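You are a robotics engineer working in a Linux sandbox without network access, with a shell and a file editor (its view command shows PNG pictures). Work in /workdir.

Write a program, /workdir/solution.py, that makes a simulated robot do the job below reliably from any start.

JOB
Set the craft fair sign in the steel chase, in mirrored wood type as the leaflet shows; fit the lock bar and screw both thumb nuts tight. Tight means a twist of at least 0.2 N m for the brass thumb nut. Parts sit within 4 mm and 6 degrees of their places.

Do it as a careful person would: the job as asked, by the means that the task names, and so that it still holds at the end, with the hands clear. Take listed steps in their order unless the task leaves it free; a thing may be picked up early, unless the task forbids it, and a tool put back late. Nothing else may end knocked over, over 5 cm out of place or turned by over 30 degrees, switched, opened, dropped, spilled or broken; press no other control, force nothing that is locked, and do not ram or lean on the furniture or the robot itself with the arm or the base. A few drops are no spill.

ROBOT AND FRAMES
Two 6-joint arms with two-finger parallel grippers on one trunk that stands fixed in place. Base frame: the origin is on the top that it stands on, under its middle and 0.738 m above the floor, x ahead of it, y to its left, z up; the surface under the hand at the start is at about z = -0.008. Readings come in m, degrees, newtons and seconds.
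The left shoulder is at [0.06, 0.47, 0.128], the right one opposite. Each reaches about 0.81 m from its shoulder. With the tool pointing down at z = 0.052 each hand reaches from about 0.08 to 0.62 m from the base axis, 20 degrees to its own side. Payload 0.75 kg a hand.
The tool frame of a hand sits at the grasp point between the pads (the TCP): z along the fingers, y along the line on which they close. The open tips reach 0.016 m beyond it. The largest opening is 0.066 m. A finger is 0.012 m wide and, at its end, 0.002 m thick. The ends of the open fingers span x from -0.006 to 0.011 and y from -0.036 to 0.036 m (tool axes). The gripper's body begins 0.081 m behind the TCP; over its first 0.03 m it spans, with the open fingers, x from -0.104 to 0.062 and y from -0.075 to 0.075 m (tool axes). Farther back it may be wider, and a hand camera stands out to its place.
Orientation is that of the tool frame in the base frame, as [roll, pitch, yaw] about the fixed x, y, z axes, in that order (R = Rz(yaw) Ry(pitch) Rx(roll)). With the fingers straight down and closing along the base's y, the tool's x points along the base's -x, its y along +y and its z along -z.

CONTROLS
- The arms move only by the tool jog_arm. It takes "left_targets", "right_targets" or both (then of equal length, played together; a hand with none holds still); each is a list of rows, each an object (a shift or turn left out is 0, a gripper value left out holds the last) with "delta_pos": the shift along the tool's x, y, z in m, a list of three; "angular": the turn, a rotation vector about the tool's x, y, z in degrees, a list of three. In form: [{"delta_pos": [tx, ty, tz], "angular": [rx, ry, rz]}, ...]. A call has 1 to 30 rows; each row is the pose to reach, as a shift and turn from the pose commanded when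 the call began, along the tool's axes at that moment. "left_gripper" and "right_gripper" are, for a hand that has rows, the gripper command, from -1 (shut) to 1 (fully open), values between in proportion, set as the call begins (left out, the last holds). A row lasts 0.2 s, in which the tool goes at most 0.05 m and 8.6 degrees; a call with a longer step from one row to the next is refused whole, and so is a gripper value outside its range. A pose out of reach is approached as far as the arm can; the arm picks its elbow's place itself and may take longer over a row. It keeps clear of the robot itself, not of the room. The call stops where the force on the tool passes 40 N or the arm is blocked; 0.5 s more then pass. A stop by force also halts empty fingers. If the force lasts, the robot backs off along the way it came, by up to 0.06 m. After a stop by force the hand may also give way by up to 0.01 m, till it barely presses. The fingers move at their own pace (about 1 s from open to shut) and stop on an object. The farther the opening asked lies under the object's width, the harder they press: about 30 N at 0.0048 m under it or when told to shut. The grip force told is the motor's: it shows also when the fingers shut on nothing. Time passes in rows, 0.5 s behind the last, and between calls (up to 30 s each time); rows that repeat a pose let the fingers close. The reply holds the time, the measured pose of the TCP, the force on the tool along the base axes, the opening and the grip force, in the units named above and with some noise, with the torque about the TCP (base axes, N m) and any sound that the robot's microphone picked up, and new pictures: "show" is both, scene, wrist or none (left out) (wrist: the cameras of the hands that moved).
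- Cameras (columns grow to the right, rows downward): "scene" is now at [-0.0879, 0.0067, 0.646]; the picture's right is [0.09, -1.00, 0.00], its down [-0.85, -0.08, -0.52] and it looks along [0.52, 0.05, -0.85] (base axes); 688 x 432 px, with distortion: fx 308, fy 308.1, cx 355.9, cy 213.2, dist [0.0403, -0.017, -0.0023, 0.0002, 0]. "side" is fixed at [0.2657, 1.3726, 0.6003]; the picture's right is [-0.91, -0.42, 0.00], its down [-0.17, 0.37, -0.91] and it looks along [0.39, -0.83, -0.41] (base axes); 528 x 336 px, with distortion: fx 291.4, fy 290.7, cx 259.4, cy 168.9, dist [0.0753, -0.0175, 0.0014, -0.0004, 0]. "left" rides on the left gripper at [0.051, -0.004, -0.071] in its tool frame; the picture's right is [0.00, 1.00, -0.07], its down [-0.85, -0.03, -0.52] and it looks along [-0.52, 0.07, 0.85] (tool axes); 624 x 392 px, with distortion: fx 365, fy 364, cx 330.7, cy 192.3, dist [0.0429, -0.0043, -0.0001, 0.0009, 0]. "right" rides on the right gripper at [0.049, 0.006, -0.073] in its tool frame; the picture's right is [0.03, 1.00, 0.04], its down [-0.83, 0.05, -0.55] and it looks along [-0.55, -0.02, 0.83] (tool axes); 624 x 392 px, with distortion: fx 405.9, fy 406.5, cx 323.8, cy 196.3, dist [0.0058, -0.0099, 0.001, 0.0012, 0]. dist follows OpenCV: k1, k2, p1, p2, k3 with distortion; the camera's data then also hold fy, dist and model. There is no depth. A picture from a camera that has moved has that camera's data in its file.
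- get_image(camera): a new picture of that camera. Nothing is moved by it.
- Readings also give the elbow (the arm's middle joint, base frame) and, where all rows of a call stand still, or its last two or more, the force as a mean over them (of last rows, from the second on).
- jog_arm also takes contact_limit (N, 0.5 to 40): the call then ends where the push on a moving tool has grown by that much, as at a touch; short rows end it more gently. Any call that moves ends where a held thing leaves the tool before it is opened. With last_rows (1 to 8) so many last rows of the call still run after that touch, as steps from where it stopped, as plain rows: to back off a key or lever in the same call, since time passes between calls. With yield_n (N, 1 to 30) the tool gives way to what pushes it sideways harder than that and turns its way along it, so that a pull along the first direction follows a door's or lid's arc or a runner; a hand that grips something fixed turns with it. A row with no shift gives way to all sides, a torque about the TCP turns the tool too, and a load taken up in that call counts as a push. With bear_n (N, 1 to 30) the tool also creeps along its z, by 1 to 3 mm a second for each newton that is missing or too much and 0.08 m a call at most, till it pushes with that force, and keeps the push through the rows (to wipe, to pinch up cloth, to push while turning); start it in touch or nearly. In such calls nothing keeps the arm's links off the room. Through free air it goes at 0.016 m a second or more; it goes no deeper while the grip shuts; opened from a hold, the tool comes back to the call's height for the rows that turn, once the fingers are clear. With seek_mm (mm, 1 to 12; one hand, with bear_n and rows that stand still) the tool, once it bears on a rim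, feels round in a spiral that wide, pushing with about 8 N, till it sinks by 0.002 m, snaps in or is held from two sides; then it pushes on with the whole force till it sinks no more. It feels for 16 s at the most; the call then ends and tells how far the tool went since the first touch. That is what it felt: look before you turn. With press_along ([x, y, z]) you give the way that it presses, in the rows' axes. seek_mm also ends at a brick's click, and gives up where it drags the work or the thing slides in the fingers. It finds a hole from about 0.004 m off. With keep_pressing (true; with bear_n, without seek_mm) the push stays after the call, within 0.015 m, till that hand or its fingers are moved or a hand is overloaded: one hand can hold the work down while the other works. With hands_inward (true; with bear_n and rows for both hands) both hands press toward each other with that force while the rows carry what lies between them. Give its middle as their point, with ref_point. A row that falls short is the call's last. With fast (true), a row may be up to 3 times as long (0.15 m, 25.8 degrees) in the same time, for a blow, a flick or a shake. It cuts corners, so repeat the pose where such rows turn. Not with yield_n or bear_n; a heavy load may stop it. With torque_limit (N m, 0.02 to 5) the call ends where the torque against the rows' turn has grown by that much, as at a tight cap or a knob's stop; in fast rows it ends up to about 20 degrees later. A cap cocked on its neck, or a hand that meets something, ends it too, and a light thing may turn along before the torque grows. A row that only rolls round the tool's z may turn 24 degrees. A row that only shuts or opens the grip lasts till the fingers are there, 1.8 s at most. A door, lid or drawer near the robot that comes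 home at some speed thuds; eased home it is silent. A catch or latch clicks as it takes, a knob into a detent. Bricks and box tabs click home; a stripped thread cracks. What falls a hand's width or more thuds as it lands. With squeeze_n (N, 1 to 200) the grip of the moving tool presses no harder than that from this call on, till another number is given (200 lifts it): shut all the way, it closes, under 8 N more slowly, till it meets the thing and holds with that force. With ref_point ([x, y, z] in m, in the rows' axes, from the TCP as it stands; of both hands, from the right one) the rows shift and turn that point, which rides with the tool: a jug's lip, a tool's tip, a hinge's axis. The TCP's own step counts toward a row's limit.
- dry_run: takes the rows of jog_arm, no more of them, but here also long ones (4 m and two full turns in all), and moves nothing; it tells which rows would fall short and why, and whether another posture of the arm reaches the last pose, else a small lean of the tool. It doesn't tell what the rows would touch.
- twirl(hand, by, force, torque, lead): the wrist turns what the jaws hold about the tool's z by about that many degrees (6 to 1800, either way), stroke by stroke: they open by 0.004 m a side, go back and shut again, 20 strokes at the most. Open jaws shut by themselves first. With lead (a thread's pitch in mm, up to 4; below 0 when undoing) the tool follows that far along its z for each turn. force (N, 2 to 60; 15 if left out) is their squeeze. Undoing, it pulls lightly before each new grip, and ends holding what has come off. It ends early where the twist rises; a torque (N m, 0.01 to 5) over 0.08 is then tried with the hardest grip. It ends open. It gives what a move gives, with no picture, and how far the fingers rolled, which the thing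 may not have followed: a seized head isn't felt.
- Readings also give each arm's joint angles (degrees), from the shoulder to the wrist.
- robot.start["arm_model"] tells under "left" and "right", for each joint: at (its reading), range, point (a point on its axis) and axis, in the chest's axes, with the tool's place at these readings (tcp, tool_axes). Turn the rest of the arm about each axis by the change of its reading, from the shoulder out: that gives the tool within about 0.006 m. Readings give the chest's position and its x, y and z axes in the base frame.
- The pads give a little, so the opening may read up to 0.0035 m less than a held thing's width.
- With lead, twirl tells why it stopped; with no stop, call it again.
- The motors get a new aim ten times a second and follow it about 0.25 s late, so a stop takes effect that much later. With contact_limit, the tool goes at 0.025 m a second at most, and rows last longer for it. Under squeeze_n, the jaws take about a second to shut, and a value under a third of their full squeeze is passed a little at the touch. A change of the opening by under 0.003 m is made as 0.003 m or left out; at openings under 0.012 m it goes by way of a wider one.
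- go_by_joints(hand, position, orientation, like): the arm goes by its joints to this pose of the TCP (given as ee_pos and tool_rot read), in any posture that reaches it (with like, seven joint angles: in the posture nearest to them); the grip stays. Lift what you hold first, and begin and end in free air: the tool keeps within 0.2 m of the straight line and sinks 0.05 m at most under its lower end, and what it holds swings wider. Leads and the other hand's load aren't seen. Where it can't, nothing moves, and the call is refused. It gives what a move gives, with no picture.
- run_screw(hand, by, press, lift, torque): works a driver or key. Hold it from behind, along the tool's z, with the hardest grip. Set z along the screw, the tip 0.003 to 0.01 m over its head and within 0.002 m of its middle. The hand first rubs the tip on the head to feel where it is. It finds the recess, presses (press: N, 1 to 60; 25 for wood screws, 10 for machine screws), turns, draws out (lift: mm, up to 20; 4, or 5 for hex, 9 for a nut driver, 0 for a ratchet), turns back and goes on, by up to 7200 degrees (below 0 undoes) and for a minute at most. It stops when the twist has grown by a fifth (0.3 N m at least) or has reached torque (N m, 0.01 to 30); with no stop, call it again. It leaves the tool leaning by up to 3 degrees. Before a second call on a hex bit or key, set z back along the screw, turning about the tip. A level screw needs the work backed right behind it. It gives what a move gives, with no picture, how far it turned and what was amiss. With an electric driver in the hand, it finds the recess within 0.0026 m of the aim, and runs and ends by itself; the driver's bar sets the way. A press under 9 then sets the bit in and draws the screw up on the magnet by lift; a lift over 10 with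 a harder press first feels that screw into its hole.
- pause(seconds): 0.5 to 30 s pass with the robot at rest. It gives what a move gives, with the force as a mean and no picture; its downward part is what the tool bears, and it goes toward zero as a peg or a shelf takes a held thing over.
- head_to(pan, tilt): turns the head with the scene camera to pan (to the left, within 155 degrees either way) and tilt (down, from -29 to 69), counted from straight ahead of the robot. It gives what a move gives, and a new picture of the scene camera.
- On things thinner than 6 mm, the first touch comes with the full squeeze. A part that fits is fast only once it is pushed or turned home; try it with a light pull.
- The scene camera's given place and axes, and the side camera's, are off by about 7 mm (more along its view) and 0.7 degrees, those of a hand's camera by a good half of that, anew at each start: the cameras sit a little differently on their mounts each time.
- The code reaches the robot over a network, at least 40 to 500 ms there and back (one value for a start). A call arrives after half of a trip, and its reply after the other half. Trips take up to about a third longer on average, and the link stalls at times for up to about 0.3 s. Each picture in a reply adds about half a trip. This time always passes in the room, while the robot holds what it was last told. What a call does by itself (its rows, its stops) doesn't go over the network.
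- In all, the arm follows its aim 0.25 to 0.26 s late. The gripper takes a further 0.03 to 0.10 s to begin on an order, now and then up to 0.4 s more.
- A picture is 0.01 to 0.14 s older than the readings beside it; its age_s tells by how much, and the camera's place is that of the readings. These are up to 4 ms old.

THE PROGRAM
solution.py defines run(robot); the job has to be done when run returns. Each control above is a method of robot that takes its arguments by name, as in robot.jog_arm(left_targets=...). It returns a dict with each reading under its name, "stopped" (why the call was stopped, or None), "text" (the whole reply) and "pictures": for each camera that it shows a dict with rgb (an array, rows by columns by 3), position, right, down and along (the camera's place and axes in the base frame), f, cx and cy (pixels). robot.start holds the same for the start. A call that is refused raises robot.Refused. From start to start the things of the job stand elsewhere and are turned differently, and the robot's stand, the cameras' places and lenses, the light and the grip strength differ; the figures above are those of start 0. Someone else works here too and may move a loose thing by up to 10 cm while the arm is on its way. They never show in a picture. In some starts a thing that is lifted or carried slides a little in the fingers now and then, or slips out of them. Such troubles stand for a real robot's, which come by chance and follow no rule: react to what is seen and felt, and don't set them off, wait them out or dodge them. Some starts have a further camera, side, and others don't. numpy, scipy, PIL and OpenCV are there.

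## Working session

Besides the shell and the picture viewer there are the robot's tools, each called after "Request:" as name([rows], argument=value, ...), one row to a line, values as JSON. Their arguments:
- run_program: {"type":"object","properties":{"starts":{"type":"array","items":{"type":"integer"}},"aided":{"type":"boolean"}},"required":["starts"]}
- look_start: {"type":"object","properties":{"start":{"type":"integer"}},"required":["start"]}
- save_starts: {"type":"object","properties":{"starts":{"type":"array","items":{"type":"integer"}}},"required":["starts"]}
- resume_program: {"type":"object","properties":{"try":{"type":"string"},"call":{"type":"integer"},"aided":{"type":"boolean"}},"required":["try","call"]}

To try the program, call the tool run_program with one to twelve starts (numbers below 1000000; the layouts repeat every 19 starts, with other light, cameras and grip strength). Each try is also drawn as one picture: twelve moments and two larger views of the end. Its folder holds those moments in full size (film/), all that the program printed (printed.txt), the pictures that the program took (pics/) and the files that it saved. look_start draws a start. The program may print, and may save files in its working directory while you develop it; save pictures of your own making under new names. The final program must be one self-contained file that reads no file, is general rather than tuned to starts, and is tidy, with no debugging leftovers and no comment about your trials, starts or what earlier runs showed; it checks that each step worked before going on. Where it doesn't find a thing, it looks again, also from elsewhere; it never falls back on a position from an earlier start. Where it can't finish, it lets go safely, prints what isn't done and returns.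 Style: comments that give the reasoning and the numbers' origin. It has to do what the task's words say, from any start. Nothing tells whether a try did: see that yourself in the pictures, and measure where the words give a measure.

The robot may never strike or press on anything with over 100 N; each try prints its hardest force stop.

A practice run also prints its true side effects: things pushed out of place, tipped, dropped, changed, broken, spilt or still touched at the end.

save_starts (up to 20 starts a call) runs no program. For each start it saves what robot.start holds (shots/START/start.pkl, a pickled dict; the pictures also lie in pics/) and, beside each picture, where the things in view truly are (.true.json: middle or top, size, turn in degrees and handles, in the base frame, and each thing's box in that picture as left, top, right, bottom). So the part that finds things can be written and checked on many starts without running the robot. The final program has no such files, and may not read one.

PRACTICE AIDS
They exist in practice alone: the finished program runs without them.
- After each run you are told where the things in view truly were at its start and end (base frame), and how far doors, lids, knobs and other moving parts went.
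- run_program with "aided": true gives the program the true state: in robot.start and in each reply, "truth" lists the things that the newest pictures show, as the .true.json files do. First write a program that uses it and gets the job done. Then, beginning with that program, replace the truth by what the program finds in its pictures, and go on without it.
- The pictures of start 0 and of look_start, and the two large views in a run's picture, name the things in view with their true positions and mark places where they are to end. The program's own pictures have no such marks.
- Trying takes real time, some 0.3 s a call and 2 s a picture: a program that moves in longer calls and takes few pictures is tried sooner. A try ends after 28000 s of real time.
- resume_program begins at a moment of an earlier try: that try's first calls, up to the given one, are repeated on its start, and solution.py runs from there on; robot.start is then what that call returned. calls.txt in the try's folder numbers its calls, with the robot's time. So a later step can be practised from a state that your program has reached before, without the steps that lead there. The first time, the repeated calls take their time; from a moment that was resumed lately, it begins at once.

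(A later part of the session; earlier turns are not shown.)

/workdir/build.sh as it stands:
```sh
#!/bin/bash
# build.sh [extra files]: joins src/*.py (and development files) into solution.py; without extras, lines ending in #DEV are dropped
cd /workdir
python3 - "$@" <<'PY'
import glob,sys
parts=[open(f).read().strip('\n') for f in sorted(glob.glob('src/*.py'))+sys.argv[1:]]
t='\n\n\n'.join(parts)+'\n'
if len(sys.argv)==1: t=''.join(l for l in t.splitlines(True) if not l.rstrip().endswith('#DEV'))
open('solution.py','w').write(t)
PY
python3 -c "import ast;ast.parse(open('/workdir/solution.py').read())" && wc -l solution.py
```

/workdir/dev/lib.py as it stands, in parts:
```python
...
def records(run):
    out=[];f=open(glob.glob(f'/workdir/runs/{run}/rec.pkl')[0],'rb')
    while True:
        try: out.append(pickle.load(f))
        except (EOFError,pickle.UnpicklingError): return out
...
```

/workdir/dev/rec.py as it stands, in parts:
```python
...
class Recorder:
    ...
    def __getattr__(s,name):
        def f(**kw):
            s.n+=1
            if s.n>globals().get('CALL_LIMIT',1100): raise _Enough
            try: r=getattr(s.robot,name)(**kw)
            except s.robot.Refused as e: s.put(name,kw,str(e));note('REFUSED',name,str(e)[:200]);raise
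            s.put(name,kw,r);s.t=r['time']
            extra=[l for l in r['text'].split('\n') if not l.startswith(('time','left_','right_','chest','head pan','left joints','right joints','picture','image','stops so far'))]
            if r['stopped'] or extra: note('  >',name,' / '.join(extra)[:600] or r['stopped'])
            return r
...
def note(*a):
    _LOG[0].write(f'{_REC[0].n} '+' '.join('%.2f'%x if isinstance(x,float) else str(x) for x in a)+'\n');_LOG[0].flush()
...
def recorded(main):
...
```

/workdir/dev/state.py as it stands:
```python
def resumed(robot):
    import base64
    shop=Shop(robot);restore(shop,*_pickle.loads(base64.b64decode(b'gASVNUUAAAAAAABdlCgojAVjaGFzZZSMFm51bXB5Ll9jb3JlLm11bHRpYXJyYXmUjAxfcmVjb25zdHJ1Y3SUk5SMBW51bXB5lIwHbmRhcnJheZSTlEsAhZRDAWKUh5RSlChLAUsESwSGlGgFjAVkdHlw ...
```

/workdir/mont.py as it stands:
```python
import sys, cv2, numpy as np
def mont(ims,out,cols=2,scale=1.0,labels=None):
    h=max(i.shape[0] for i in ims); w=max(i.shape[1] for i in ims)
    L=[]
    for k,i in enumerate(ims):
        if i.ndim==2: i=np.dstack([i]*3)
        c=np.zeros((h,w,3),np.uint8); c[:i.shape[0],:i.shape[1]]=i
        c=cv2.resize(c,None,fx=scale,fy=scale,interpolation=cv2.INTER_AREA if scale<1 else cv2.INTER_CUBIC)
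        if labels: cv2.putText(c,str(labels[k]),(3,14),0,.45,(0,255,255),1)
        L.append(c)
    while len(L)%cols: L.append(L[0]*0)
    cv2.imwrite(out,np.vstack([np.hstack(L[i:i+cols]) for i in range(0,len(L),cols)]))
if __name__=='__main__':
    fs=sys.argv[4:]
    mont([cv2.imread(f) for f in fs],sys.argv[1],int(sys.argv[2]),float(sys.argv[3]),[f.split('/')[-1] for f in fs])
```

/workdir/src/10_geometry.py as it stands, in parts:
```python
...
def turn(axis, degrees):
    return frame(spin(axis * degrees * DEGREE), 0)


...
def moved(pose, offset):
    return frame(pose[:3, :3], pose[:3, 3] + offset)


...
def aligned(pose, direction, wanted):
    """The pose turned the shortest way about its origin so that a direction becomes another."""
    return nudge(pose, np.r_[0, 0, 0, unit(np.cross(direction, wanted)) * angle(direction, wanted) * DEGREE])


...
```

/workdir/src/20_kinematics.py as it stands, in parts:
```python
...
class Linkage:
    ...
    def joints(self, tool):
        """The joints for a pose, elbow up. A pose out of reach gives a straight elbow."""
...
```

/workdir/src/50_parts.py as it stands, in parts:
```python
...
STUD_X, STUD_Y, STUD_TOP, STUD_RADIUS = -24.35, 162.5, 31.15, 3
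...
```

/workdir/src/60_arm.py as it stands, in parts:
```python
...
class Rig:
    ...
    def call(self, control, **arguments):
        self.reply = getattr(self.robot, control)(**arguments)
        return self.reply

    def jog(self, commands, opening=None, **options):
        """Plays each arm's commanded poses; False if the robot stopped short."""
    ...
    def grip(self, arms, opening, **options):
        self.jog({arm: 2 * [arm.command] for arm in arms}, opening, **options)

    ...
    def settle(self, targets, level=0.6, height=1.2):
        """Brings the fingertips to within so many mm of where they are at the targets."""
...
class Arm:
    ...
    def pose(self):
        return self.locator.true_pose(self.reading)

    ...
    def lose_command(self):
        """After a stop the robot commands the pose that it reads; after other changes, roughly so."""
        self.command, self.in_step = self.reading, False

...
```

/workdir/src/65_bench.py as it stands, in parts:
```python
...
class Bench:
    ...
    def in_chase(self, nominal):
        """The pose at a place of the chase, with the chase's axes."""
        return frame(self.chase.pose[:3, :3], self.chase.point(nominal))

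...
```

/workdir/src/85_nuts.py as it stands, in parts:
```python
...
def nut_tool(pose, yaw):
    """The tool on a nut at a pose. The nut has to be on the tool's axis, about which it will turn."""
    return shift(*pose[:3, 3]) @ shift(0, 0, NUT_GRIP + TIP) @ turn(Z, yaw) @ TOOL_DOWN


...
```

```bash
cd /workdir && cat src/30_view.py src/40_locate.py; cat dev/lib.py dev/mkstate.py dev/ed.py dev/show.py
```

```text
# ------------------------------------------------------------------------------------------------
# Pictures, and fitting outlines to them
# ------------------------------------------------------------------------------------------------

# A finger in the tool frame, from its outline in the hand's pictures: the end of its pad runs
# between these two x at z = TIP, and its edges lead back from there in these directions.
TIP = 16
PAD_X = (-2.03, 7.62)
PAD_MIDDLE = sum(PAD_X) / 2
TIP_THICKNESS = 2.62
INNER_EDGE = np.array([-0.362, 0.101, -1])
OUTER_EDGE = np.array([0.2, 0.437, -1])


def finger_corners(opening, side):
    """The corners of one finger's outline as its camera sees it, from the outer edge to the inner."""
    outer = np.array([PAD_X[1], opening / 2 + TIP_THICKNESS, TIP])
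    inner = np.array([PAD_X[0], opening / 2, TIP])
    corners = [outer + 30 * OUTER_EDGE, outer, outer - TIP_THICKNESS * Y, inner, inner + 40 * INNER_EDGE]
    return np.array(corners) * (1, side, 1)


def pick(image, pixels):
    """The image's values at an array of pixels (rows x columns x 2)."""
    pixels = pixels.astype(np.float32)
    return cv2.remap(image, pixels[..., 0], pixels[..., 1], cv2.INTER_LINEAR)


def disc(size):
    return cv2.getStructuringElement(cv2.MORPH_ELLIPSE, (size, size))


class View:
    """A picture of a hand's camera, freed of distortion, with the readings that came with it."""

    def __init__(self, picture, reading, opening):
        self.reading, self.opening = reading, opening
        self.focal = np.array([picture["f"], picture.get("fy", picture["f"])])
        self.centre = np.array([picture["cx"], picture["cy"]])
        lens = np.vstack([np.c_[np.diag(self.focal), self.centre], Z])
        distortion = np.array(picture.get("dist", np.zeros(5)), float)
        raw = np.asarray(picture["rgb"], np.float32)
        self.rgb = cv2.undistort(raw, lens, distortion)
        inside = cv2.undistort(np.ones_like(raw[..., 0]), lens, distortion) > 0.99
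        self.free = cv2.erode(inside.astype(np.uint8), disc(7), borderValue=0)
        axes = Rotation.from_matrix(np.c_[picture["right"], picture["down"], picture["along"]]).as_matrix()
        # In the tool frame at first, and in the board's once the picture has been located.
        self.camera = inverse(reading) @ frame(axes, 1000 * np.array(picture["position"]))

    @property
    def eye(self):
        return self.camera[:3, 3]

    def tint(self):
        """The logarithms of green and of blue over red, which light and shade leave alone."""
        logarithm = np.log(cv2.GaussianBlur(self.rgb, (0, 0), 1.5) + 4)
        return logarithm[..., 1:] - logarithm[..., :1]

    def showing(self, rgb):
        """The same view with another image."""
        view = copy.copy(self)
        view.rgb = rgb.astype(np.float32)
        return view

    def project(self, points):
        local = (points - self.eye) @ self.camera[:3, :3]
        return local[..., :2] / np.maximum(local[..., 2:], 1) * self.focal + self.centre

    def rays(self, pixels):
        flat = (np.asarray(pixels) - self.centre) / self.focal
        return flat @ self.camera[:3, :2].T + self.camera[:3, 2]

    def hit(self, pixels, height):
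        """Where the pixels' rays meet a level plane."""
        rays = self.rays(pixels)
        return self.eye + rays * (height - self.eye[2]) / np.minimum(rays[..., 2:], -1e-3)

    def at(self, image, points):
        return pick(image, self.project(np.atleast_2d(points))[:, None])[:, 0]

    def shows(self, points):
        return self.at(self.free, points) > 0

    def mask_fingers(self):
        """Takes the fingers out of the free part of the picture; the camera is in the tool frame."""
        for side in (1, -1):
            corners = self.project(finger_corners(self.opening, side))
            corners[0] += 900 * unit(corners[0] - corners[1])
            corners[-1] += 900 * unit(corners[-1] - corners[-2])
            cv2.fillPoly(self.free, [corners.round().astype(np.int32)], 0)
            cv2.polylines(self.free, [corners.round().astype(np.int32)], True, 0, 9)

    def profiles(self, points, tangents, offsets):
        """The picture across an outline: its pixels, their normals (to its right) and the colours."""
        pixels = self.project(points)
        along = unit(self.project(points + 0.1 * tangents) - pixels)
        normals = along[:, ::-1] * (-1, 1)
        across = pixels[:, None] + offsets[:, None] * normals[:, None]
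        return pixels, normals, np.mean([pick(self.rgb, across + k * along[:, None]) for k in (-1.5, 0, 1.5)], axis=0)

    def edges(self, points, tangents, rising, reach):
        """The best edge within so many pixels of each point: its pixel, normal and weight (0 to 1).

        Where rising is set, the picture has to get brighter toward the right of the outline.
        """
        offsets = np.arange(-reach - 2, reach + 2.01, 0.5)
        pixels, normals, colours = self.profiles(points, tangents, offsets)
        change = 2 * gaussian_filter1d(colours, 1.6, axis=1, order=1, mode="nearest")
        steep = np.where(rising[:, None], change.sum(axis=2) / np.sqrt(3), norm(change, axis=2))
        merit = steep * np.exp(-0.5 * (offsets / reach) ** 2) * (abs(offsets) <= reach)
        merit *= pick(self.free, pixels[:, None] + offsets[:, None] * normals[:, None])
        offset, height = best_peaks(offsets, steep, merit)
        # At middle grey, grain makes steps of up to 1.5 levels a pixel, and from 6 on an edge counts
        # in full. In the shade less will do.
        height = height * 130 / (30 + np.clip(colours.mean(axis=(1, 2)), 0, 100))
        return pixels + offset[:, None] * normals, normals, np.clip((height - 1.5) / 4.5, 0, 1)

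    def pulls(self, points, pixels, normals):
        """How many pixels points lie off their edges, and the pixels that a shift of 1 mm makes up."""
        local = (points - self.eye) @ self.camera[:3, :3]
        scaled = normals * self.focal
        slope = np.c_[scaled, -(scaled * local[:, :2]).sum(axis=1) / local[:, 2]] / local[:, 2:]
        return ((pixels - self.project(points)) * normals).sum(axis=1), slope @ self.camera[:3, :3].T


def best_peaks(offsets, curves, merit):
    """The place and height of each curve's peak of greatest merit; the height is 0 if it has none."""
    left, middle, right = curves[:, :-2], curves[:, 1:-1], curves[:, 2:]
    merit = merit[:, 1:-1] * ((middle >= left) & (middle >= right))
    best = np.arange(len(curves)), merit.argmax(axis=1)
    between = (left - right)[best] / np.minimum((left - 2 * middle + right)[best], -1e-6) / 2
    place = offsets[best[1] + 1] + np.clip(between, -0.5, 0.5) * (offsets[1] - offsets[0])
    return place, middle[best] * (merit[best] > 0)


def robust_step(errors, slopes, weights, softness, stiffness, drift):
    """A least-squares step that gives little say to errors beyond softness (Cauchy weights).

    Stiffness holds the unknowns to their first guess, from which they have drifted so far. Returns
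    the step and the information in the errors. Neighbouring points share their errors, so each
    counts as if it were three times as rough as it is.
    """
    step = np.zeros(len(drift))
    for _ in range(5):
        say = weights / (softness**2 + (errors - slopes @ step) ** 2) / 9
        information = (slopes.T * say) @ slopes
        step = np.linalg.solve(information + stiffness, (slopes.T * say) @ errors - stiffness @ drift)
    return step, information


def camera_mount(views):
    """The camera's true pose in the tool frame, from the outline of the open fingers, if it fits.

    The given pose is off by some 4 mm and a third of a degree. The views have to show different
    things behind the fingers: in their upper quartile only the fingers stay dark and colourless.
    The first steps go by colour alone, as a lit facet of a finger makes an edge in the brightness.
    """
    stack = views[0].showing(np.percentile([view.rgb for view in views], 75, axis=0))
    colour = np.percentile([np.ptp(cv2.blur(view.rgb, (3, 3)), axis=2) for view in views], 75, axis=0)
    coloured = np.dstack(3 * [200 * np.clip(colour / np.median(colour), 0.25, 0.6)])
    given = stack.camera
    lines = []
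    for side in (1, -1):
        corners = finger_corners(stack.opening, side)
        lines += [corners[k:k + 2][::side] for k in (0, 2, 3)]
    points, tangents = sample_lines(lines, 1.4)
    stiffness = np.diag(np.repeat([4, 0.3 * DEGREE], 3) ** -2.0)
    for reach in (60, 40, 30, 20, 12, 8, 5, 3, 2, 2):
        view = stack.showing(coloured) if reach > 3 else stack
        pixels, normals, weights = view.edges(points, tangents, np.ones(len(points), bool), reach)
        errors, slopes = view.pulls(points, pixels, normals)
        slopes = -np.c_[slopes, np.cross(points - view.eye, slopes)]
        step, _ = robust_step(errors, slopes, weights, reach / 8, stiffness, gap(given, view.camera))
        stack.camera = nudge(stack.camera, step)
    note('mount', six(gap(given, stack.camera)), np.mean(weights * (abs(errors) < 1)) / np.mean(stack.shows(points)), np.median(abs(errors[weights > .5])))  #DEV
    return stack.camera if np.sum(weights * (abs(errors) < 1)) > 0.85 * np.sum(stack.shows(points)) else None
# ------------------------------------------------------------------------------------------------
# Where a hand truly is
# ------------------------------------------------------------------------------------------------

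# The work board: half its size, half the size of its blue face, and the pitch of the grid, which
# has a crossing in the middle. The table lies one board's thickness lower.
BOARD = np.array([170, 430])
BLUE_FACE = np.array([164, 424])
PITCH = 50
TABLE = -12
# Blue over red (see View.tint) is over 0.35 on the board and under 0.15 on steel.
BLUE = 0.25


def blue_mask(view):
    return ((view.tint[..., 1] > BLUE) & (view.tint[..., 0] > 0) & (view.rgb[..., 2] > 25)) * view.free


def grid_pixels(view):
    """Pixels in the middle of thin bright lines on blue, and the lines' directions."""
    blue = cv2.erode(blue_mask(view), disc(11)) > 0
    if not blue.any():
        return np.zeros((2, 0, 2))
    light = np.log(cv2.GaussianBlur(view.rgb @ np.float32([0.4, 0.45, 0.15]), (0, 0), 1.5) + 3)
    dx, dy = (cv2.Sobel(light, -1, *order, scale=1 / 8) for order in ((1, 0), (0, 1)))
    dxx, dxy, dyy = (cv2.Sobel(light, -1, *order, scale=1 / 4) for order in ((2, 0), (1, 1), (0, 2)))
    across = np.arctan2(cv2.GaussianBlur(-2 * dxy, (0, 0), 1), cv2.GaussianBlur(dyy - dxx, (0, 0), 1)) / 2
    nx, ny = np.cos(across), np.sin(across)
    bend = dxx * nx * nx + 2 * dxy * nx * ny + dyy * ny * ny
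    crest = -(dx * nx + dy * ny) / np.minimum(bend, -1e-9)
    ridge = blue & (bend < -3.5 * np.median(abs(bend[blue]))) & (abs(crest) < 0.6)
    _, labels, sizes, _ = cv2.connectedComponentsWithStats(ridge.astype(np.uint8))
    ridge &= (sizes[:, 2:4].max(axis=1) >= 12)[labels]
    normals = np.c_[nx[ridge], ny[ridge]]
    return np.argwhere(ridge)[:, ::-1] + crest[ridge, None] * normals, normals[:, ::-1] * (-1, 1)


class Locator:
    """Turns an arm's readings into true poses: a Kalman filter that each picture corrects.

    Its state is the board's place (x, y, z, turn), each joint's offset, each joint's give under
    load, a fixed step in the tool frame, and a local step for what these leave over, which fades
    as the hand moves on.
    """

    PLACE, OFFSETS, GIVE, FIXED, LOCAL = slice(0, 4), slice(4, 10), slice(10, 16), slice(16, 22), slice(22, 28)
    SPREAD = np.r_[60, 60, 8, 5 * DEGREE, [2.2] * 6, 0.01, 0.12, 0.25, 0.6, 0.6, 0.01,
                   np.repeat([1, 0.3 * DEGREE, 0.9, 0.25 * DEGREE], 3)]

    def __init__(self, linkage):
        self.linkage = linkage
        self.state = np.zeros(len(self.SPREAD))
        # Till it has been seen, the board is taken to lie in the middle of what the arms reach.
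        self.state[:2] = 370, 100
        self.covariance = None
        self.mount = None
        self.last_reading = np.eye(4)

    @property
    def base(self):
        """The pose of the robot's base frame."""
        return self._base(self.state)

    def _base(self, state):
        return inverse(frame(spin(Z * state[self.PLACE][3]), state[self.PLACE][:3]))

    def _kept(self, reading):
        distance, degrees = apart(self.last_reading, reading)
        return 0.98 * np.exp(-distance / 200 - degrees / 90)

    def true_pose(self, reading, state=None):
        state = self.state if state is None else state
        joints = self.linkage.joints(reading)
        actual = joints + state[self.OFFSETS] + state[self.GIVE] * self.linkage.loads(joints)
        # Out of reach the ideal arm falls short of the reading; that remainder is kept.
        remainder = inverse(self.linkage.tool(joints)) @ reading
        tool = self._base(state) @ self.linkage.tool(actual) @ nudge(remainder, state[self.FIXED])
        return nudge(tool, self._kept(reading) * state[self.LOCAL])

    def reading_for(self, pose):
        reading = inverse(self.base) @ pose
        for _ in range(3):
            reading = reading @ inverse(self.true_pose(reading)) @ pose
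        return reading

    def _slopes(self, reading):
        pose = self.true_pose(reading)
        steps = [gap(pose, self.true_pose(reading, self.state + change)) for change in np.diag(self.SPREAD / 100)]
        return np.transpose(steps) * 100 / self.SPREAD

    def _forget(self, views):
        """The joints are off by degrees, but so that the fingertips are off by millimetres only."""
        slopes = np.vstack([self._slopes(view.reading)[:3] for view in views])
        slopes[:, self.PLACE] = 0
        self.covariance = np.linalg.inv(np.diag(self.SPREAD**-2.0) + slopes.T @ slopes / (7**2 * len(views)))

    def calibrate(self, views):
        """Finds the camera's mount and the board in views taken with open fingers; True if it did."""
        mount = camera_mount(views)
        if mount is None:
            return False
        self.mount = mount
        for view in views:
            view.camera = self.mount
            view.mask_fingers()
        views = sorted(views, key=lambda view: -blue_mask(view).sum(dtype=int))
        self._forget(views)
        located = [view for view in views if self.locate(view)]
        if len(located) < 2:
            return False
        # So far the origin is just some crossing of the grid. The edges of the blue face tell which.
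        self.state[:3] = carry(inverse(self.base), self._middle(located))
        self._forget(views)
        for view in 2 * views:
            self.locate(view)
        return True

    @staticmethod
    def _middle(views):
        places, votes = [], []
        for view in views:
            rows, columns = 6 * np.argwhere(view.free[::6, ::6]).T
            places.append(view.hit(np.c_[columns, rows], 0)[:, :2])
            # Parts hide some of the board, so what isn't blue counts for less.
            votes.append(np.where(blue_mask(view)[rows, columns], 1, -0.5))
        places, votes = np.vstack(places), np.concatenate(votes)
        crossings = lattice((-300, -600, 0), (300, 600, 0), PITCH)
        return max(crossings, key=lambda middle: votes[(abs(places - middle[:2]) < BLUE_FACE).all(axis=1)].sum())

    def locate(self, view):
        """Gives the view its camera's true pose and learns from it; False if it shows no grid."""
        kept = self._kept(view.reading)
        self.last_reading = view.reading
        self.state[self.LOCAL] *= kept
        self.covariance[self.LOCAL] *= kept
        self.covariance[:, self.LOCAL] *= kept
        self.covariance[self.LOCAL, self.LOCAL] += (1 - kept**2) * np.diag(self.SPREAD[self.LOCAL] ** 2)

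        view.camera = self.mount
        view.mask_fingers()
        expected, slopes = self.true_pose(view.reading), self._slopes(view.reading)
        doubt = slopes @ self.covariance @ slopes.T
        found = self._match_grid(view, expected, doubt)
        if found:
            tool, information = found
            gain = self.covariance @ slopes.T
            for _ in range(3):
                self.state += gain @ np.linalg.solve(doubt, gap(self.true_pose(view.reading), tool))
            self.covariance -= gain @ information @ np.linalg.solve(np.eye(6) + doubt @ information, gain.T)
            self.covariance = (self.covariance + self.covariance.T) / 2
        view.camera = self.true_pose(view.reading) @ self.mount
        return bool(found)

    def _match_grid(self, view, expected, doubt):
        """The tool's pose that puts the lines in the picture on the grid, and how sure it is."""
        pixels, along = grid_pixels(view)
        if len(pixels) < 60:
            return None
        view.camera = expected @ self.mount
        across = abs(view.hit(pixels + along, 0) - view.hit(pixels, 0))[:, :2].argmin(axis=1)
        stiffness = np.linalg.inv(doubt)

        def refine(tool, hold, softnesses):
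            for softness in softnesses:
                view.camera = tool @ self.mount
                points = view.hit(pixels, 0)
                points += np.eye(3)[across] * (PITCH * np.round(points / PITCH) - points)
                normals = unit(view.project(points + np.eye(3)[1 - across]) - view.project(points))[:, ::-1] * (-1, 1)
                errors, slopes = view.pulls(points, pixels, normals)
                slopes = -np.c_[slopes, np.cross(points - tool[:3, 3], slopes)]
                step, information = robust_step(errors, slopes, 1, softness, hold, gap(expected, tool))
                tool = nudge(tool, step)
            return tool, information, np.mean(abs(errors) < 1.2)

        tool = nudge(expected, self._coarse_step(view, expected, doubt, pixels, across))
        tool = refine(tool, np.linalg.inv(4 * doubt + np.diag([900, 900, 0, 0, 0, 0])), (6, 3, 1))[0]
        cells = [moved(tool, cell) for cell in lattice((-PITCH, -PITCH, 0), (PITCH, PITCH, 0), PITCH)]

        def surprise(pose):
            return gap(expected, pose) @ stiffness @ gap(expected, pose)

        tool, information, share = refine(min(cells, key=surprise), stiffness, (0.7, 0.5))
        return (tool, information) if share > 0.6 and surprise(tool) < 100 else None

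    @staticmethod
    def _coarse_step(view, expected, doubt, pixels, across):
        """Tries many tilts and heights and keeps that at which the lines repeat best at the pitch."""
        steps = np.random.default_rng(0).multivariate_normal(np.zeros(6), 1.5 * doubt, 800)
        steps[:, :2] = 0
        rotations = Rotation.from_rotvec(steps[:, 3:]).as_matrix()
        some = slice(None, None, 1 + len(pixels) // 250)
        eyes = (rotations @ (view.eye - expected[:3, 3]) + expected[:3, 3] + steps[:, :3])[..., None]
        rays = rotations @ view.rays(pixels[some]).T
        places = (eyes - rays * eyes[:, 2:] / rays[:, 2:])[:, :2]
        beats = (np.exp(2j * np.pi * places / PITCH) * np.eye(2)[across[some]].T).sum(axis=2)
        best = abs(beats).sum(axis=1).argmax()
        return np.r_[-np.angle(beats[best]) * PITCH / (2 * np.pi), steps[best, 2:]]
import glob,pickle,time,sys,os
sys.path.insert(0,'/workdir')
for _f in sorted(glob.glob('/workdir/src/*.py')): exec(compile(open(_f).read(),_f,'exec'))
from mont import mont
from lay import things
np.set_printoptions(precision=2,suppress=True,linewidth=200)
SIDES={'left':1,'right':-1}
def rpose(r,h): return frame(Rotation.from_euler('xyz',r[h+'_tool_rot'],degrees=True).as_matrix(),1000*np.array(r[h+'_ee_pos']))
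def truth_board(s):
    for k in (s%19,s%19+19,s%19+38):
        b=[t for t in things(k) if 'board' in t['name']]
        if b: b=b[0];return shift(*np.array([*b['centre'][:2],b['foot_top_z'][1]])*1000)@turn(Z,b['yaw']+90)
def oldviews(run,tags=('survey',)):
    st,log=pickle.load(open(f'/workdir/runs/{run}/log.pkl','rb')); out=[];L={}
    for h in SIDES:
        V=[]
        for l in log:
            if l['h']==h and l['r'].get('pictures') and h in l['r']['pictures'] and l['tag'] in set(tags)|{'survey'}:
                v=View(l['r']['pictures'][h],rpose(l['r'],h),1000*l['r'][h+'_width']);v.tag=l['tag'];v.h=h;v.truth=l['r'].get('truth',[]);V.append(v)
        L[h]=Locator(Linkage(SIDES[h])); assert L[h].calibrate([v for v in V if v.tag=='survey'])
        for v in V:
            if v.tag!='survey': v.ok=L[h].locate(v)
        out+=V
    return out,L
def sixfmt(d): return np.round(np.r_[d[:3],d[3:6]/DEGREE],2)
def draw(v,P=(),k=1,gain=1.3,col=(0,0,255),im=None):
    if im is None: im=cv2.resize(np.clip(v.rgb*gain,0,255).astype(np.uint8)[...,::-1],None,fx=k,fy=k,interpolation=cv2.INTER_CUBIC)
    if len(P):
        for u in (v.project(np.array(P,float))+.5)*k:
            if 0<=u[0]<im.shape[1] and 0<=u[1]<im.shape[0]: im[int(u[1]),int(u[0])]=col
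    return im
def crop(v,im,P,r,k=1):
    u=v.project(np.array(P,float))*k; return cv2.getRectSubPix(im,(2*r,2*r),(int(u[0])+.5,int(u[1])+.5))
OLD=[('005_start0',0),('005_start2',2),('005_start5',5),('008_start6',6),('008_start7',7),('008_start10',10),('008_start12',12),('008_start15',15),('008_start16',16)]
def yawof(p): return np.degrees(np.arctan2(p.pose[1,0],p.pose[0,0]))
def cached(run):
    f=f'/workdir/v/views_{run}.pkl'
    if not os.path.exists(f):
        V,L=oldviews(run,('tilted','oblique','close'))
        for v in V: v.__dict__.pop('tint',None)
        pickle.dump((V,L),open(f,'wb'))
    return pickle.load(open(f,'rb'))
def tparts(s,T=None):
    I=inverse(truth_board(s)); b=np.degrees(np.arctan2(I[1,0],I[0,0]))
    return [(t['name'],carry(I,np.array(t['centre'])*1000),t['yaw']+b,t['tilt']) for t in (T or things(s)) if 'yaw' in t]
def six(d): return sixfmt(d)
def note(*a):
    if NOTES: print(*('%.2f'%x if isinstance(x,float) else x for x in a))
NOTES=True
def records(run):
    out=[];f=open(glob.glob(f'/workdir/runs/{run}/rec.pkl')[0],'rb')
    while True:
        try: out.append(pickle.load(f))
        except (EOFError,pickle.UnpicklingError): return out
def decode(r): return {**r,'pictures':{k:{**p,'rgb':cv2.imdecode(p['rgb'],1)} for k,p in r['pictures'].items()}}
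class Halt(BaseException): pass
class Replay:
    class Refused(Exception): pass
    def __init__(s,R,stop): s.R=R;s.n=0;s.stop=stop;s.start=decode(R[0][2])
    def __getattr__(s,name):
        def f(**kw):
            s.n+=1
            if s.n>s.stop or s.n>=len(s.R): raise Halt
            n,k,r=s.R[s.n]
            if n!=name or set(k)!=set(kw): print('diverged at',s.n);raise Halt
            if isinstance(r,str): raise s.Refused(r)
            return decode(r)
        return f
_src=open('/workdir/dev/rec.py').read();exec(_src[_src.index('def restore'):_src.index('run=recorded(run)')])
def replay(run):
    """at(n): the view of picture call n with the program's state before it (.shop, .bench)."""
    d=glob.glob(f'/workdir/runs/{run}')[0];R=records(run)
    def snap(n): return next((r['snap'] for _,_,r in R[n:] if isinstance(r,dict) and r['snap'] and r['snap'][0]),None) or pickle.load(open(d+'/last.pkl','rb'))
    def shop_at(n,k=None):
        shop=Shop(Replay(R,0));shop.rig.reply=R[n][2];restore(shop,snap(k or n));return shop
    def at(n,h=None):
        r=decode(R[n][2]);h=h or list(r['pictures'])[0];i=h=='right';v=View(r['pictures'][h],rpose(r,h),1000*r[h+'_width'])
        v.shop=shop_at(n);v.bench=v.shop.bench;v.arm=v.shop.arms[i];v.ok=v.arm.locator.locate(v);v.tool=v.arm.pose;v.h=h;v.n=n;v.truth=r.get('truth',[]);return v
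    at.calls=[n for n,(_,_,r) in enumerate(R) if n and isinstance(r,dict) and r['pictures']];at.R=R;at.shop=shop_at;at.snap=snap
    return at
# mkstate.py run call -> dev/state.py with resumed(robot), the program's state after that call
exec(open('/workdir/dev/lib.py').read())
import base64
at=replay(sys.argv[1]);n=int(sys.argv[2]);s=at.snap(n+1);c=at.R[n][2]['snap'][2] if n+1<len(at.R) else s[2]
open('/workdir/dev/state.py','w').write(f'''def resumed(robot):
    import base64
    shop=Shop(robot);restore(shop,*_pickle.loads(base64.b64decode({base64.b64encode(pickle.dumps((s,c)))!r})));return shop
''')
def sub(f,a,b):
    import glob;f=glob.glob(f'/workdir/src/{f}*')[0] if '/' not in f else f
    s=open(f).read(); assert s.count(a)==1,(f,a,s.count(a)); open(f,'w').write(s.replace(a,b))
def between(f,a,b,new):
    import glob;f=glob.glob(f'/workdir/src/{f}*')[0] if '/' not in f else f
    s=open(f).read(); i=s.index(a); j=s.index(b,i) if b else len(s); open(f,'w').write(s[:i]+new+s[j:])
# show.py run cols scale n1 n2 ...  -> v/a.png (nearest picture at or before each call)
exec(open('/workdir/dev/lib.py').read())
R=records(sys.argv[1]);ims=[];lab=[]
for n in map(int,sys.argv[4:]):
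    while isinstance(R[n][2],str) or not R[n][2]['pictures']: n-=1
    for k,p in decode(R[n][2])['pictures'].items(): ims.append(np.clip(p['rgb'][...,::-1]*1.3,0,255).astype(np.uint8));lab.append(f'{n} {k}')
mont(ims,'v/a.png',int(sys.argv[2]),float(sys.argv[3]),lab)
```

```bash
cd /workdir && sed -i "s/s.put(name,kw,r);s.t=r\['time'\]/s.put(name,kw,r);s.t=r.get('time',0)/; s/if r\['stopped'\] or extra/if r.get('stopped') or extra/" dev/rec.py && cat runs/012_start4/notes.txt | tail -45; tail -8 runs/012_start4/calls.txt | cut -c1-200; ls runs
```

```text
6   end [-0.05  0.26 -0.48 -0.15 -0.22 -0.06] 0.99
7   end [ 0.02 -0.44 -0.62  0.1   0.22  0.06] 0.99
9   down [-0.44  1.07 -0.73] [ 0.56 -0.93 -0.67]
10   shut -0.6 [-0.55  1.37 -1.82] -0.6 [ 0.37 -1.04 -1.06]
13   held [ 1.46 -0.03 -1.23  0.01  0.2  -0.06] 0.89
13   chase [0.05 0.04 0.01] 0.94 22
14   held [ 0.82  0.1  -0.28 -0.15  0.06  0.04] 0.97
14   chase [ 0.13 -0.11 -0.  ] 1.00 21
19   over studs [-1.01 -0.03  3.09] [-0.3  -0.8   3.68]
20   on studs [ 0.17  0.44 -7.68] [-0.68 -0.29 -7.31]
21   down [-0.5   0.64  7.37] [-0.51  0.06  6.45]
24   seated [-0.12  2.96  0.07  0.1  -0.19  0.05] 0.68
25   seated [-0.39  0.16  0.81 -2.31  0.01 -0.21] 0.77
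25 move thumb nut [138. 123.   8.] 0 left True [-68. 163.  31.] tilt 0 0
31   down [ 0.07  0.21 -0.08]
32   shut -0.4 [-0.03  0.2  -0.48]
36   held [-1.16 -0.15  1.39  0.45  0.05  0.  ] 0.67
36   chase [-0.24  0.11 -0.01] 0.92 97
38   held [-0.11 -0.07  0.11  0.7   0.01 -0.  ] 0.66
38   chase [-0.06  0.08 -0.02] 0.93 62
43 over [-0.08 -0.41  2.57] 1.39
44 on [-0.87  0.44 -1.83] [-3.7, 1.6, 12.1]
45   held [ 1.01  0.07 -1.1   0.1   1.27  0.02] 0.71
45 on [-0.81  1.25 -0.69]
46   > twirl fingers rolled: 360.0 / strokes: 8
46 twirled [ 0.55  0.14 -2.08] [  46.41    4.15  120.08   -1.44   53.99 -108.78] 35.50 [0.2, -0.3, 1.3]
47 Traceback (most recent call last):
  File "solution.py", line 2151, in run
    try: main(_REC[0])
         ~~~~^^^^^^^^^
  File "solution.py", line 2190, in main
    r=rig.call('get_image',camera=arm.name);note([t for t in r.get('truth',[]) if 'nut' in t['name']],list(r))
  File "solution.py", line 1170, in call
    self.reply = getattr(self.robot, control)(**arguments)
                 ~~~~~~~~~~~~~~~~~~~~~~~~~~~~^^^^^^^^^^^^^
  File "solution.py", line 2138, in f
    s.put(name,kw,r);s.t=r['time']
                         ~^^^^^^^^
KeyError: 'time'

47 end: sim 250.10 real 152.11 cpu 2.95
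84 190.7 s jog_arm
85 191.5 s jog_arm
86 192.4 s jog_arm
87 193.2 s jog_arm
88 195.3 s jog_arm
89 196.2 s jog_arm
90 250.1 s twirl
91 250.3 s get_image
002_start0
003_start5
005_start0
005_start2
005_start5
006_start19
007_start19
008_start10
008_start12
008_start15
008_start16
008_start6
008_start7
009_start4
010_start4
011_start4
012_start4
```

```bash
cd /workdir && python3 dev/mkstate.py 012_start4 46 && cat > dev/x.py <<'E'
def main(robot):
    shop=resumed(robot);bench=shop.bench;rig=shop.rig;arm=shop.arms[0]
    def tr():
        r=robot.get_image(camera=arm.name);note([(t['centre'],t.get('yaw'),t.get('tilt')) for t in r.get('truth',[]) if 'nut' in t['name']])
    tr()
    for by in (900,1800,720):
        r=rig.call('twirl',hand=arm.name,by=by,lead=1,force=15,torque=0.35);arm.lose_command()
        note('twirled',r['time'],arm.pose[:3,3],arm.joints,arm.opening,r['left_ft_force'],r['left_moment'],r['stopped'],[k for k in r if not k.startswith(('left','right'))])
        tr()
run=recorded(main)
E
./build.sh dev/rec.py dev/state.py dev/x.py
```

```text
2183 solution.py
```

Request:
resume_program(try="012_start4", call=90, aided=true)

```text
start 4: the program ran to its end; ended at 470 s after 7 calls; force stops 0; side effects: the hand isn't clear of ts chase; picture: runs/013_start4/film.png
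truly, at the start (base frame, m): steel type chase middle [0.317, 0.069, 0.018], turned -91.0 degrees; letter r block middle [0.304, 0.354, 0.014], turned -48.0 degrees; letter i block middle [0.23, 0.475, 0.014], turned -144.0 degrees; letter a block middle [0.302, -0.167, 0.014], turned -71.0 degrees; letter f block middle [0.397, 0.376, 0.014], turned -174.0 degrees; flower block middle [0.399, -0.156, 0.014], turned -19.0 degrees; letter t block middle [0.236, 0.283, 0.014], turned -80.0 degrees; letter f block middle [0.28, -0.258, 0.014], turned 0.0 degrees; letter a block middle [0.297, 0.47, 0.014], turned -75.0 degrees; letter r block middle [0.377, -0.255, 0.014], turned 78.0 degrees; letter c block middle [0.325, -0.322, 0.014], turned 92.0 degrees; lock bar middle [0.218, -0.019, 0.008], turned -91.0 degrees; brass thumb nut middle [0.501, 0.189, 0.01], turned 70.0 degrees; brass thumb nut middle [0.46, 0.021, 0.01], turned 100.0 degrees; blue work board middle [0.361, 0.068, -0.003], turned -91.0 degrees; typesetting leaflet middle [0.66, 0.023, 0.123], turned -92.0 degrees
truly, at the end (base frame, m): steel type chase middle [0.317, 0.069, 0.018], turned -91.0 degrees; letter r block middle [0.305, 0.354, 0.014], turned -48.0 degrees; letter i block middle [0.23, 0.475, 0.014], turned -144.0 degrees; letter a block middle [0.302, -0.167, 0.014], turned -71.0 degrees; letter f block middle [0.397, 0.376, 0.014], turned -174.0 degrees; flower block middle [0.399, -0.156, 0.014], turned -19.0 degrees; letter t block middle [0.236, 0.283, 0.014], turned -80.0 degrees; letter f block middle [0.28, -0.258, 0.014], turned 0.0 degrees; letter a block middle [0.297, 0.47, 0.014], turned -75.0 degrees; letter r block middle [0.377, -0.255, 0.014], turned 78.0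 degrees; letter c block middle [0.325, -0.322, 0.014], turned 92.0 degrees; lock bar middle [0.292, 0.069, 0.018], turned -91.0 degrees; brass thumb nut middle [0.296, 0.233, 0.032], turned 109.0 degrees; brass thumb nut middle [0.46, 0.021, 0.01], turned 100.0 degrees; blue work board middle [0.361, 0.068, -0.003], turned -91.0 degrees; purple t-shirt middle [0.324, -0.495, 0.023], its own corners (two of the hem, then the upper outer ends) [[0.237, -0.502, -0.008], [0.311, -0.49, -0.008], [0.369, -0.595, -0.008], [0.266, -0.419, -0.008]], the middle of its top edge [0.411, -0.523, -0.008], 21% lying open
```

```bash
cd /workdir && cat runs/013_start4/notes.txt; ls runs/013_start4/pics runs/013_start4/film
```

```text
1   > get_image taken
1 [([0.296, 0.233, 0.037], -81.0, 0), ([0.46, 0.021, 0.01], 100.0, 0)]
2   > twirl fingers rolled: 590.0 / strokes: 8
2 twirled 317.00 [-67.74 162.53  50.77] [  46.39    4.27  120.1    -1.43   53.76 -147.49] 56.20 [3.0, -2.8, 0.7] [0.21, 0.1, -0.04] None ['stopped', 'text', 'time', 'chest position', 'chest axes', 'fingers rolled', 'strokes', 'truth', 'pictures']
3   > get_image taken
3 [([0.296, 0.233, 0.035], -22.0, 0), ([0.46, 0.021, 0.01], 100.0, 0)]
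4   > twirl fingers rolled: 501.0 / strokes: 5
4 twirled 410.70 [-69.14 162.73  48.97] [  46.8     4.24  120.58   -1.95   53.23 -133.66] 65.80 [-0.2, -0.7, 0.2] [0.13, 0.01, -0.06] None ['stopped', 'text', 'time', 'chest position', 'chest axes', 'fingers rolled', 'strokes', 'truth', 'pictures']
5   > get_image taken
5 [([0.296, 0.233, 0.034], 149.0, 0), ([0.46, 0.021, 0.01], 100.0, 0)]
6   > twirl fingers rolled: 720.0 / strokes: 6
6 twirled 470.10 [-68.65 162.74  48.77] [  46.65    4.3   120.54   -1.76   53.17 -132.24] 36.20 [1.4, -1.9, -0.6] [0.11, 0.03, -0.01] None ['stopped', 'text', 'time', 'chest position', 'chest axes', 'fingers rolled', 'strokes', 'truth', 'pictures']
7   > get_image taken
7 [([0.296, 0.233, 0.032], 109.0, 0), ([0.46, 0.021, 0.01], 100.0, 0)]
7 end: sim 0 real 224.51 cpu 0.74
runs/013_start4/film:
00_101s.png
01_112s.png
02_128s.png
03_138s.png
04_147s.png
05_155s.png
06_176s.png
07_188s.png
08_250s.png
09_317s.png
10_470s.png
11_470s.png

runs/013_start4/pics:
118_left.json
118_left.png
121_left.json
121_left.png
124_left.json
124_left.png
127_left.json
127_left.png
```

```bash
cd /workdir && python3 - <<'E'
exec(open('dev/lib.py').read())
R=records('013_start4')
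print(R[2][2]['text']);print(R[4][2]['text'])
E
python3 dev/show.py 013_start4 2 1 1 3 5 7
```

```text
time: 317.0
left_ee_pos: [0.2946, 0.2296, 0.0538]
left_tool_rot: [-180.0, -2.2, -14.7]
left_ft_force: [3.0, -2.8, 0.7]
left_mean force: [1.66, -1.94, 1.27]
left_moment: [0.21, 0.1, -0.04]
left_width: 0.0562
left_grasp_force: 0.1
left_joint angles: [46.4, 4.3, 0.0, 120.1, -1.5, 53.8, -147.5]
left_elbow: [0.1159, 0.4111, 0.4231]
right_ee_pos: [0.3065, -0.4202, 0.2498]
right_tool_rot: [179.9, 1.0, -179.3]
right_ft_force: [1.1, 0.3, -3.5]
right_mean force: [1.48, 0.63, -3.8]
right_moment: [-0.05, -0.16, -0.01]
right_width: 0.0334
right_grasp_force: 0.1
right_joint angles: [11.5, -20.8, 0.0, 107.0, -0.1, 92.9, 10.8]
right_elbow: [0.01, -0.4802, 0.4301]
chest position: [-0.0001, -0.0001, 0.1281]
chest axes: [[1.0, 0.0, 0.0], [0.0, 1.0, 0.0], [0.0, 0.0, 1.0]]
fingers rolled: 590.0
strokes: 8
time: 410.7
left_ee_pos: [0.2931, 0.2297, 0.052]
left_tool_rot: [179.7, -2.5, -1.6]
left_ft_force: [-0.2, -0.7, 0.2]
left_mean force: [1.08, -1.49, 0.46]
left_moment: [0.13, 0.01, -0.06]
left_width: 0.0658
left_grasp_force: 0.1
left_joint angles: [46.8, 4.3, 0.0, 120.6, -2.0, 53.2, -133.7]
left_elbow: [0.116, 0.4101, 0.4231]
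right_ee_pos: [0.3066, -0.4202, 0.25]
right_tool_rot: [179.9, 1.0, -179.3]
right_ft_force: [2.1, 1.6, -4.0]
right_mean force: [1.43, 0.89, -3.3]
right_moment: [-0.04, -0.16, -0.01]
right_width: 0.0334
right_grasp_force: 0.0
right_joint angles: [11.5, -20.9, 0.0, 107.0, -0.1, 92.9, 10.8]
right_elbow: [0.01, -0.4802, 0.4301]
chest position: [-0.0001, -0.0001, 0.1281]
chest axes: [[1.0, 0.0, 0.0], [0.0, 1.0, 0.0], [0.0, 0.0, 1.0]]
fingers rolled: 501.0
strokes: 5
```

View /workdir/v/a.png

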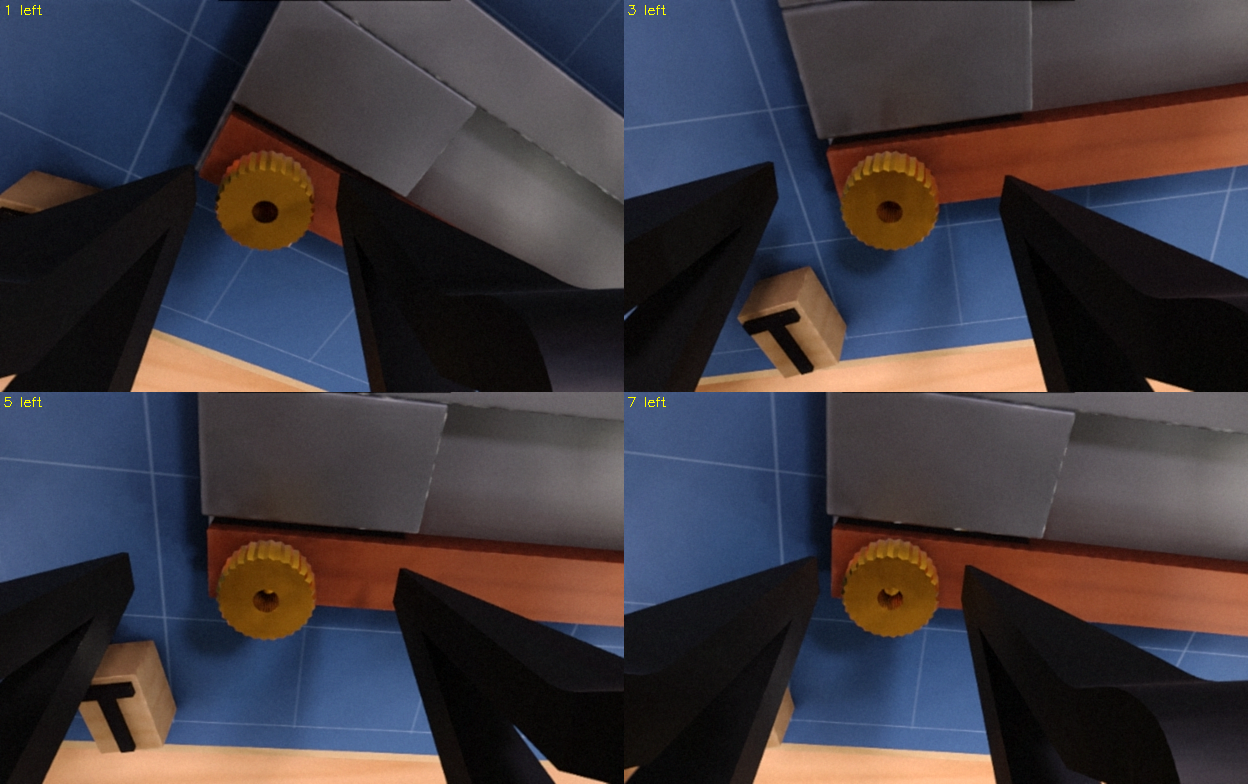

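```bash
cd /workdir && cat > dev/x.py <<'E'
def main(robot):
    shop=resumed(robot);bench=shop.bench;rig=shop.rig;arm=shop.arms[0]
    arm.lose_command()
    def tr(tag):
        r=rig.reply
        note(tag,r['time'],'roll',arm.joints[5],'lag',arm.linkage.joints(arm.command)[5]-arm.joints[5],'z',arm.pose[:3,3],'w',arm.opening,r['left_grasp_force'],'F',r['left_ft_force'],'M',r['left_moment'],[(t['centre'],t.get('yaw'),t.get('tilt')) for t in r.get('truth',[]) if 'nut' in t['name']][:1])
    def roll(by,opening,step=23,**o):
        n=int(abs(by)/step)+1
        return rig.jog({arm:[arm.command@turn(Z,by*k/n) for k in range(n+1)]},opening,**o)
    stud=bench.in_chase((STUD_X,STUD_Y,STUD_TOP))
    h=-4.5
    for k in range(11):
        roll(-(150-arm.joints[5]),34);tr('back')
        t=nut_tool(moved(stud,h*Z),0);t[:3,:3]=aligned(arm.pose,arm.pose[:3,2],-Z)[:3,:3]
        rig.settle({arm:t},.8,1.0);tr('settled')
        ok=roll(300,0,squeeze_n=12,torque_limit=.15,show='wrist');tr('stroke');h-=300/360
        if not ok: break
    rig.grip([arm],0,squeeze_n=200,show='wrist');tr('hard')
    for k in range(22):
        roll(3 if k<12 else 10,0,show='wrist');tr('twist')
    rig.grip([arm],34,show='wrist');tr('open')
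run=recorded(main)
E
./build.sh dev/rec.py dev/state.py dev/x.py
```

```text
2195 solution.py
```

Request:
resume_program(try="012_start4", call=90, aided=true)

```text
start 4: the program ran to its end; ended at 367 s after 58 calls; force stops 0; side effects: the hand isn't clear of ts chase; picture: runs/014_start4/film.png
truly, at the start (base frame, m): steel type chase middle [0.317, 0.069, 0.018], turned -91.0 degrees; letter r block middle [0.304, 0.354, 0.014], turned -48.0 degrees; letter i block middle [0.23, 0.475, 0.014], turned -144.0 degrees; letter a block middle [0.302, -0.167, 0.014], turned -71.0 degrees; letter f block middle [0.397, 0.376, 0.014], turned -174.0 degrees; flower block middle [0.399, -0.156, 0.014], turned -19.0 degrees; letter t block middle [0.236, 0.283, 0.014], turned -80.0 degrees; letter f block middle [0.28, -0.258, 0.014], turned 0.0 degrees; letter a block middle [0.297, 0.47, 0.014], turned -75.0 degrees; letter r block middle [0.377, -0.255, 0.014], turned 78.0 degrees; letter c block middle [0.325, -0.322, 0.014], turned 92.0 degrees; lock bar middle [0.218, -0.019, 0.008], turned -91.0 degrees; brass thumb nut middle [0.501, 0.189, 0.01], turned 70.0 degrees; brass thumb nut middle [0.46, 0.021, 0.01], turned 100.0 degrees; blue work board middle [0.361, 0.068, -0.003], turned -91.0 degrees; typesetting leaflet middle [0.66, 0.023, 0.123], turned -92.0 degrees
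truly, at the end (base frame, m): steel type chase middle [0.314, 0.07, 0.018], turned -90.0 degrees; letter r block middle [0.304, 0.354, 0.014], turned -48.0 degrees; letter i block middle [0.23, 0.475, 0.014], turned -144.0 degrees; letter a block middle [0.302, -0.167, 0.014], turned -71.0 degrees; letter f block middle [0.397, 0.376, 0.014], turned -174.0 degrees; flower block middle [0.399, -0.156, 0.014], turned -19.0 degrees; letter t block middle [0.236, 0.283, 0.014], turned -80.0 degrees; letter f block middle [0.28, -0.258, 0.014], turned 0.0 degrees; letter a block middle [0.297, 0.47, 0.014], turned -75.0 degrees; letter r block middle [0.377, -0.255, 0.014], turned 78.0 degrees; letter c block middle [0.324, -0.322, 0.014], turned 92.0 degrees; lock bar middle [0.289, 0.07, 0.018], turned -90.0 degrees; brass thumb nut middle [0.289, 0.233, 0.031], turned 177.0 degrees; brass thumb nut middle [0.46, 0.021, 0.01], turned 100.0 degrees; blue work board middle [0.361, 0.068, -0.003], turned -91.0 degrees; purple t-shirt middle [0.324, -0.495, 0.023], its own corners (two of the hem, then the upper outer ends) [[0.237, -0.502, -0.008], [0.311, -0.49, -0.008], [0.369, -0.595, -0.008], [0.266, -0.419, -0.008]], the middle of its top edge [0.411, -0.523, -0.008], 21% lying open
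```

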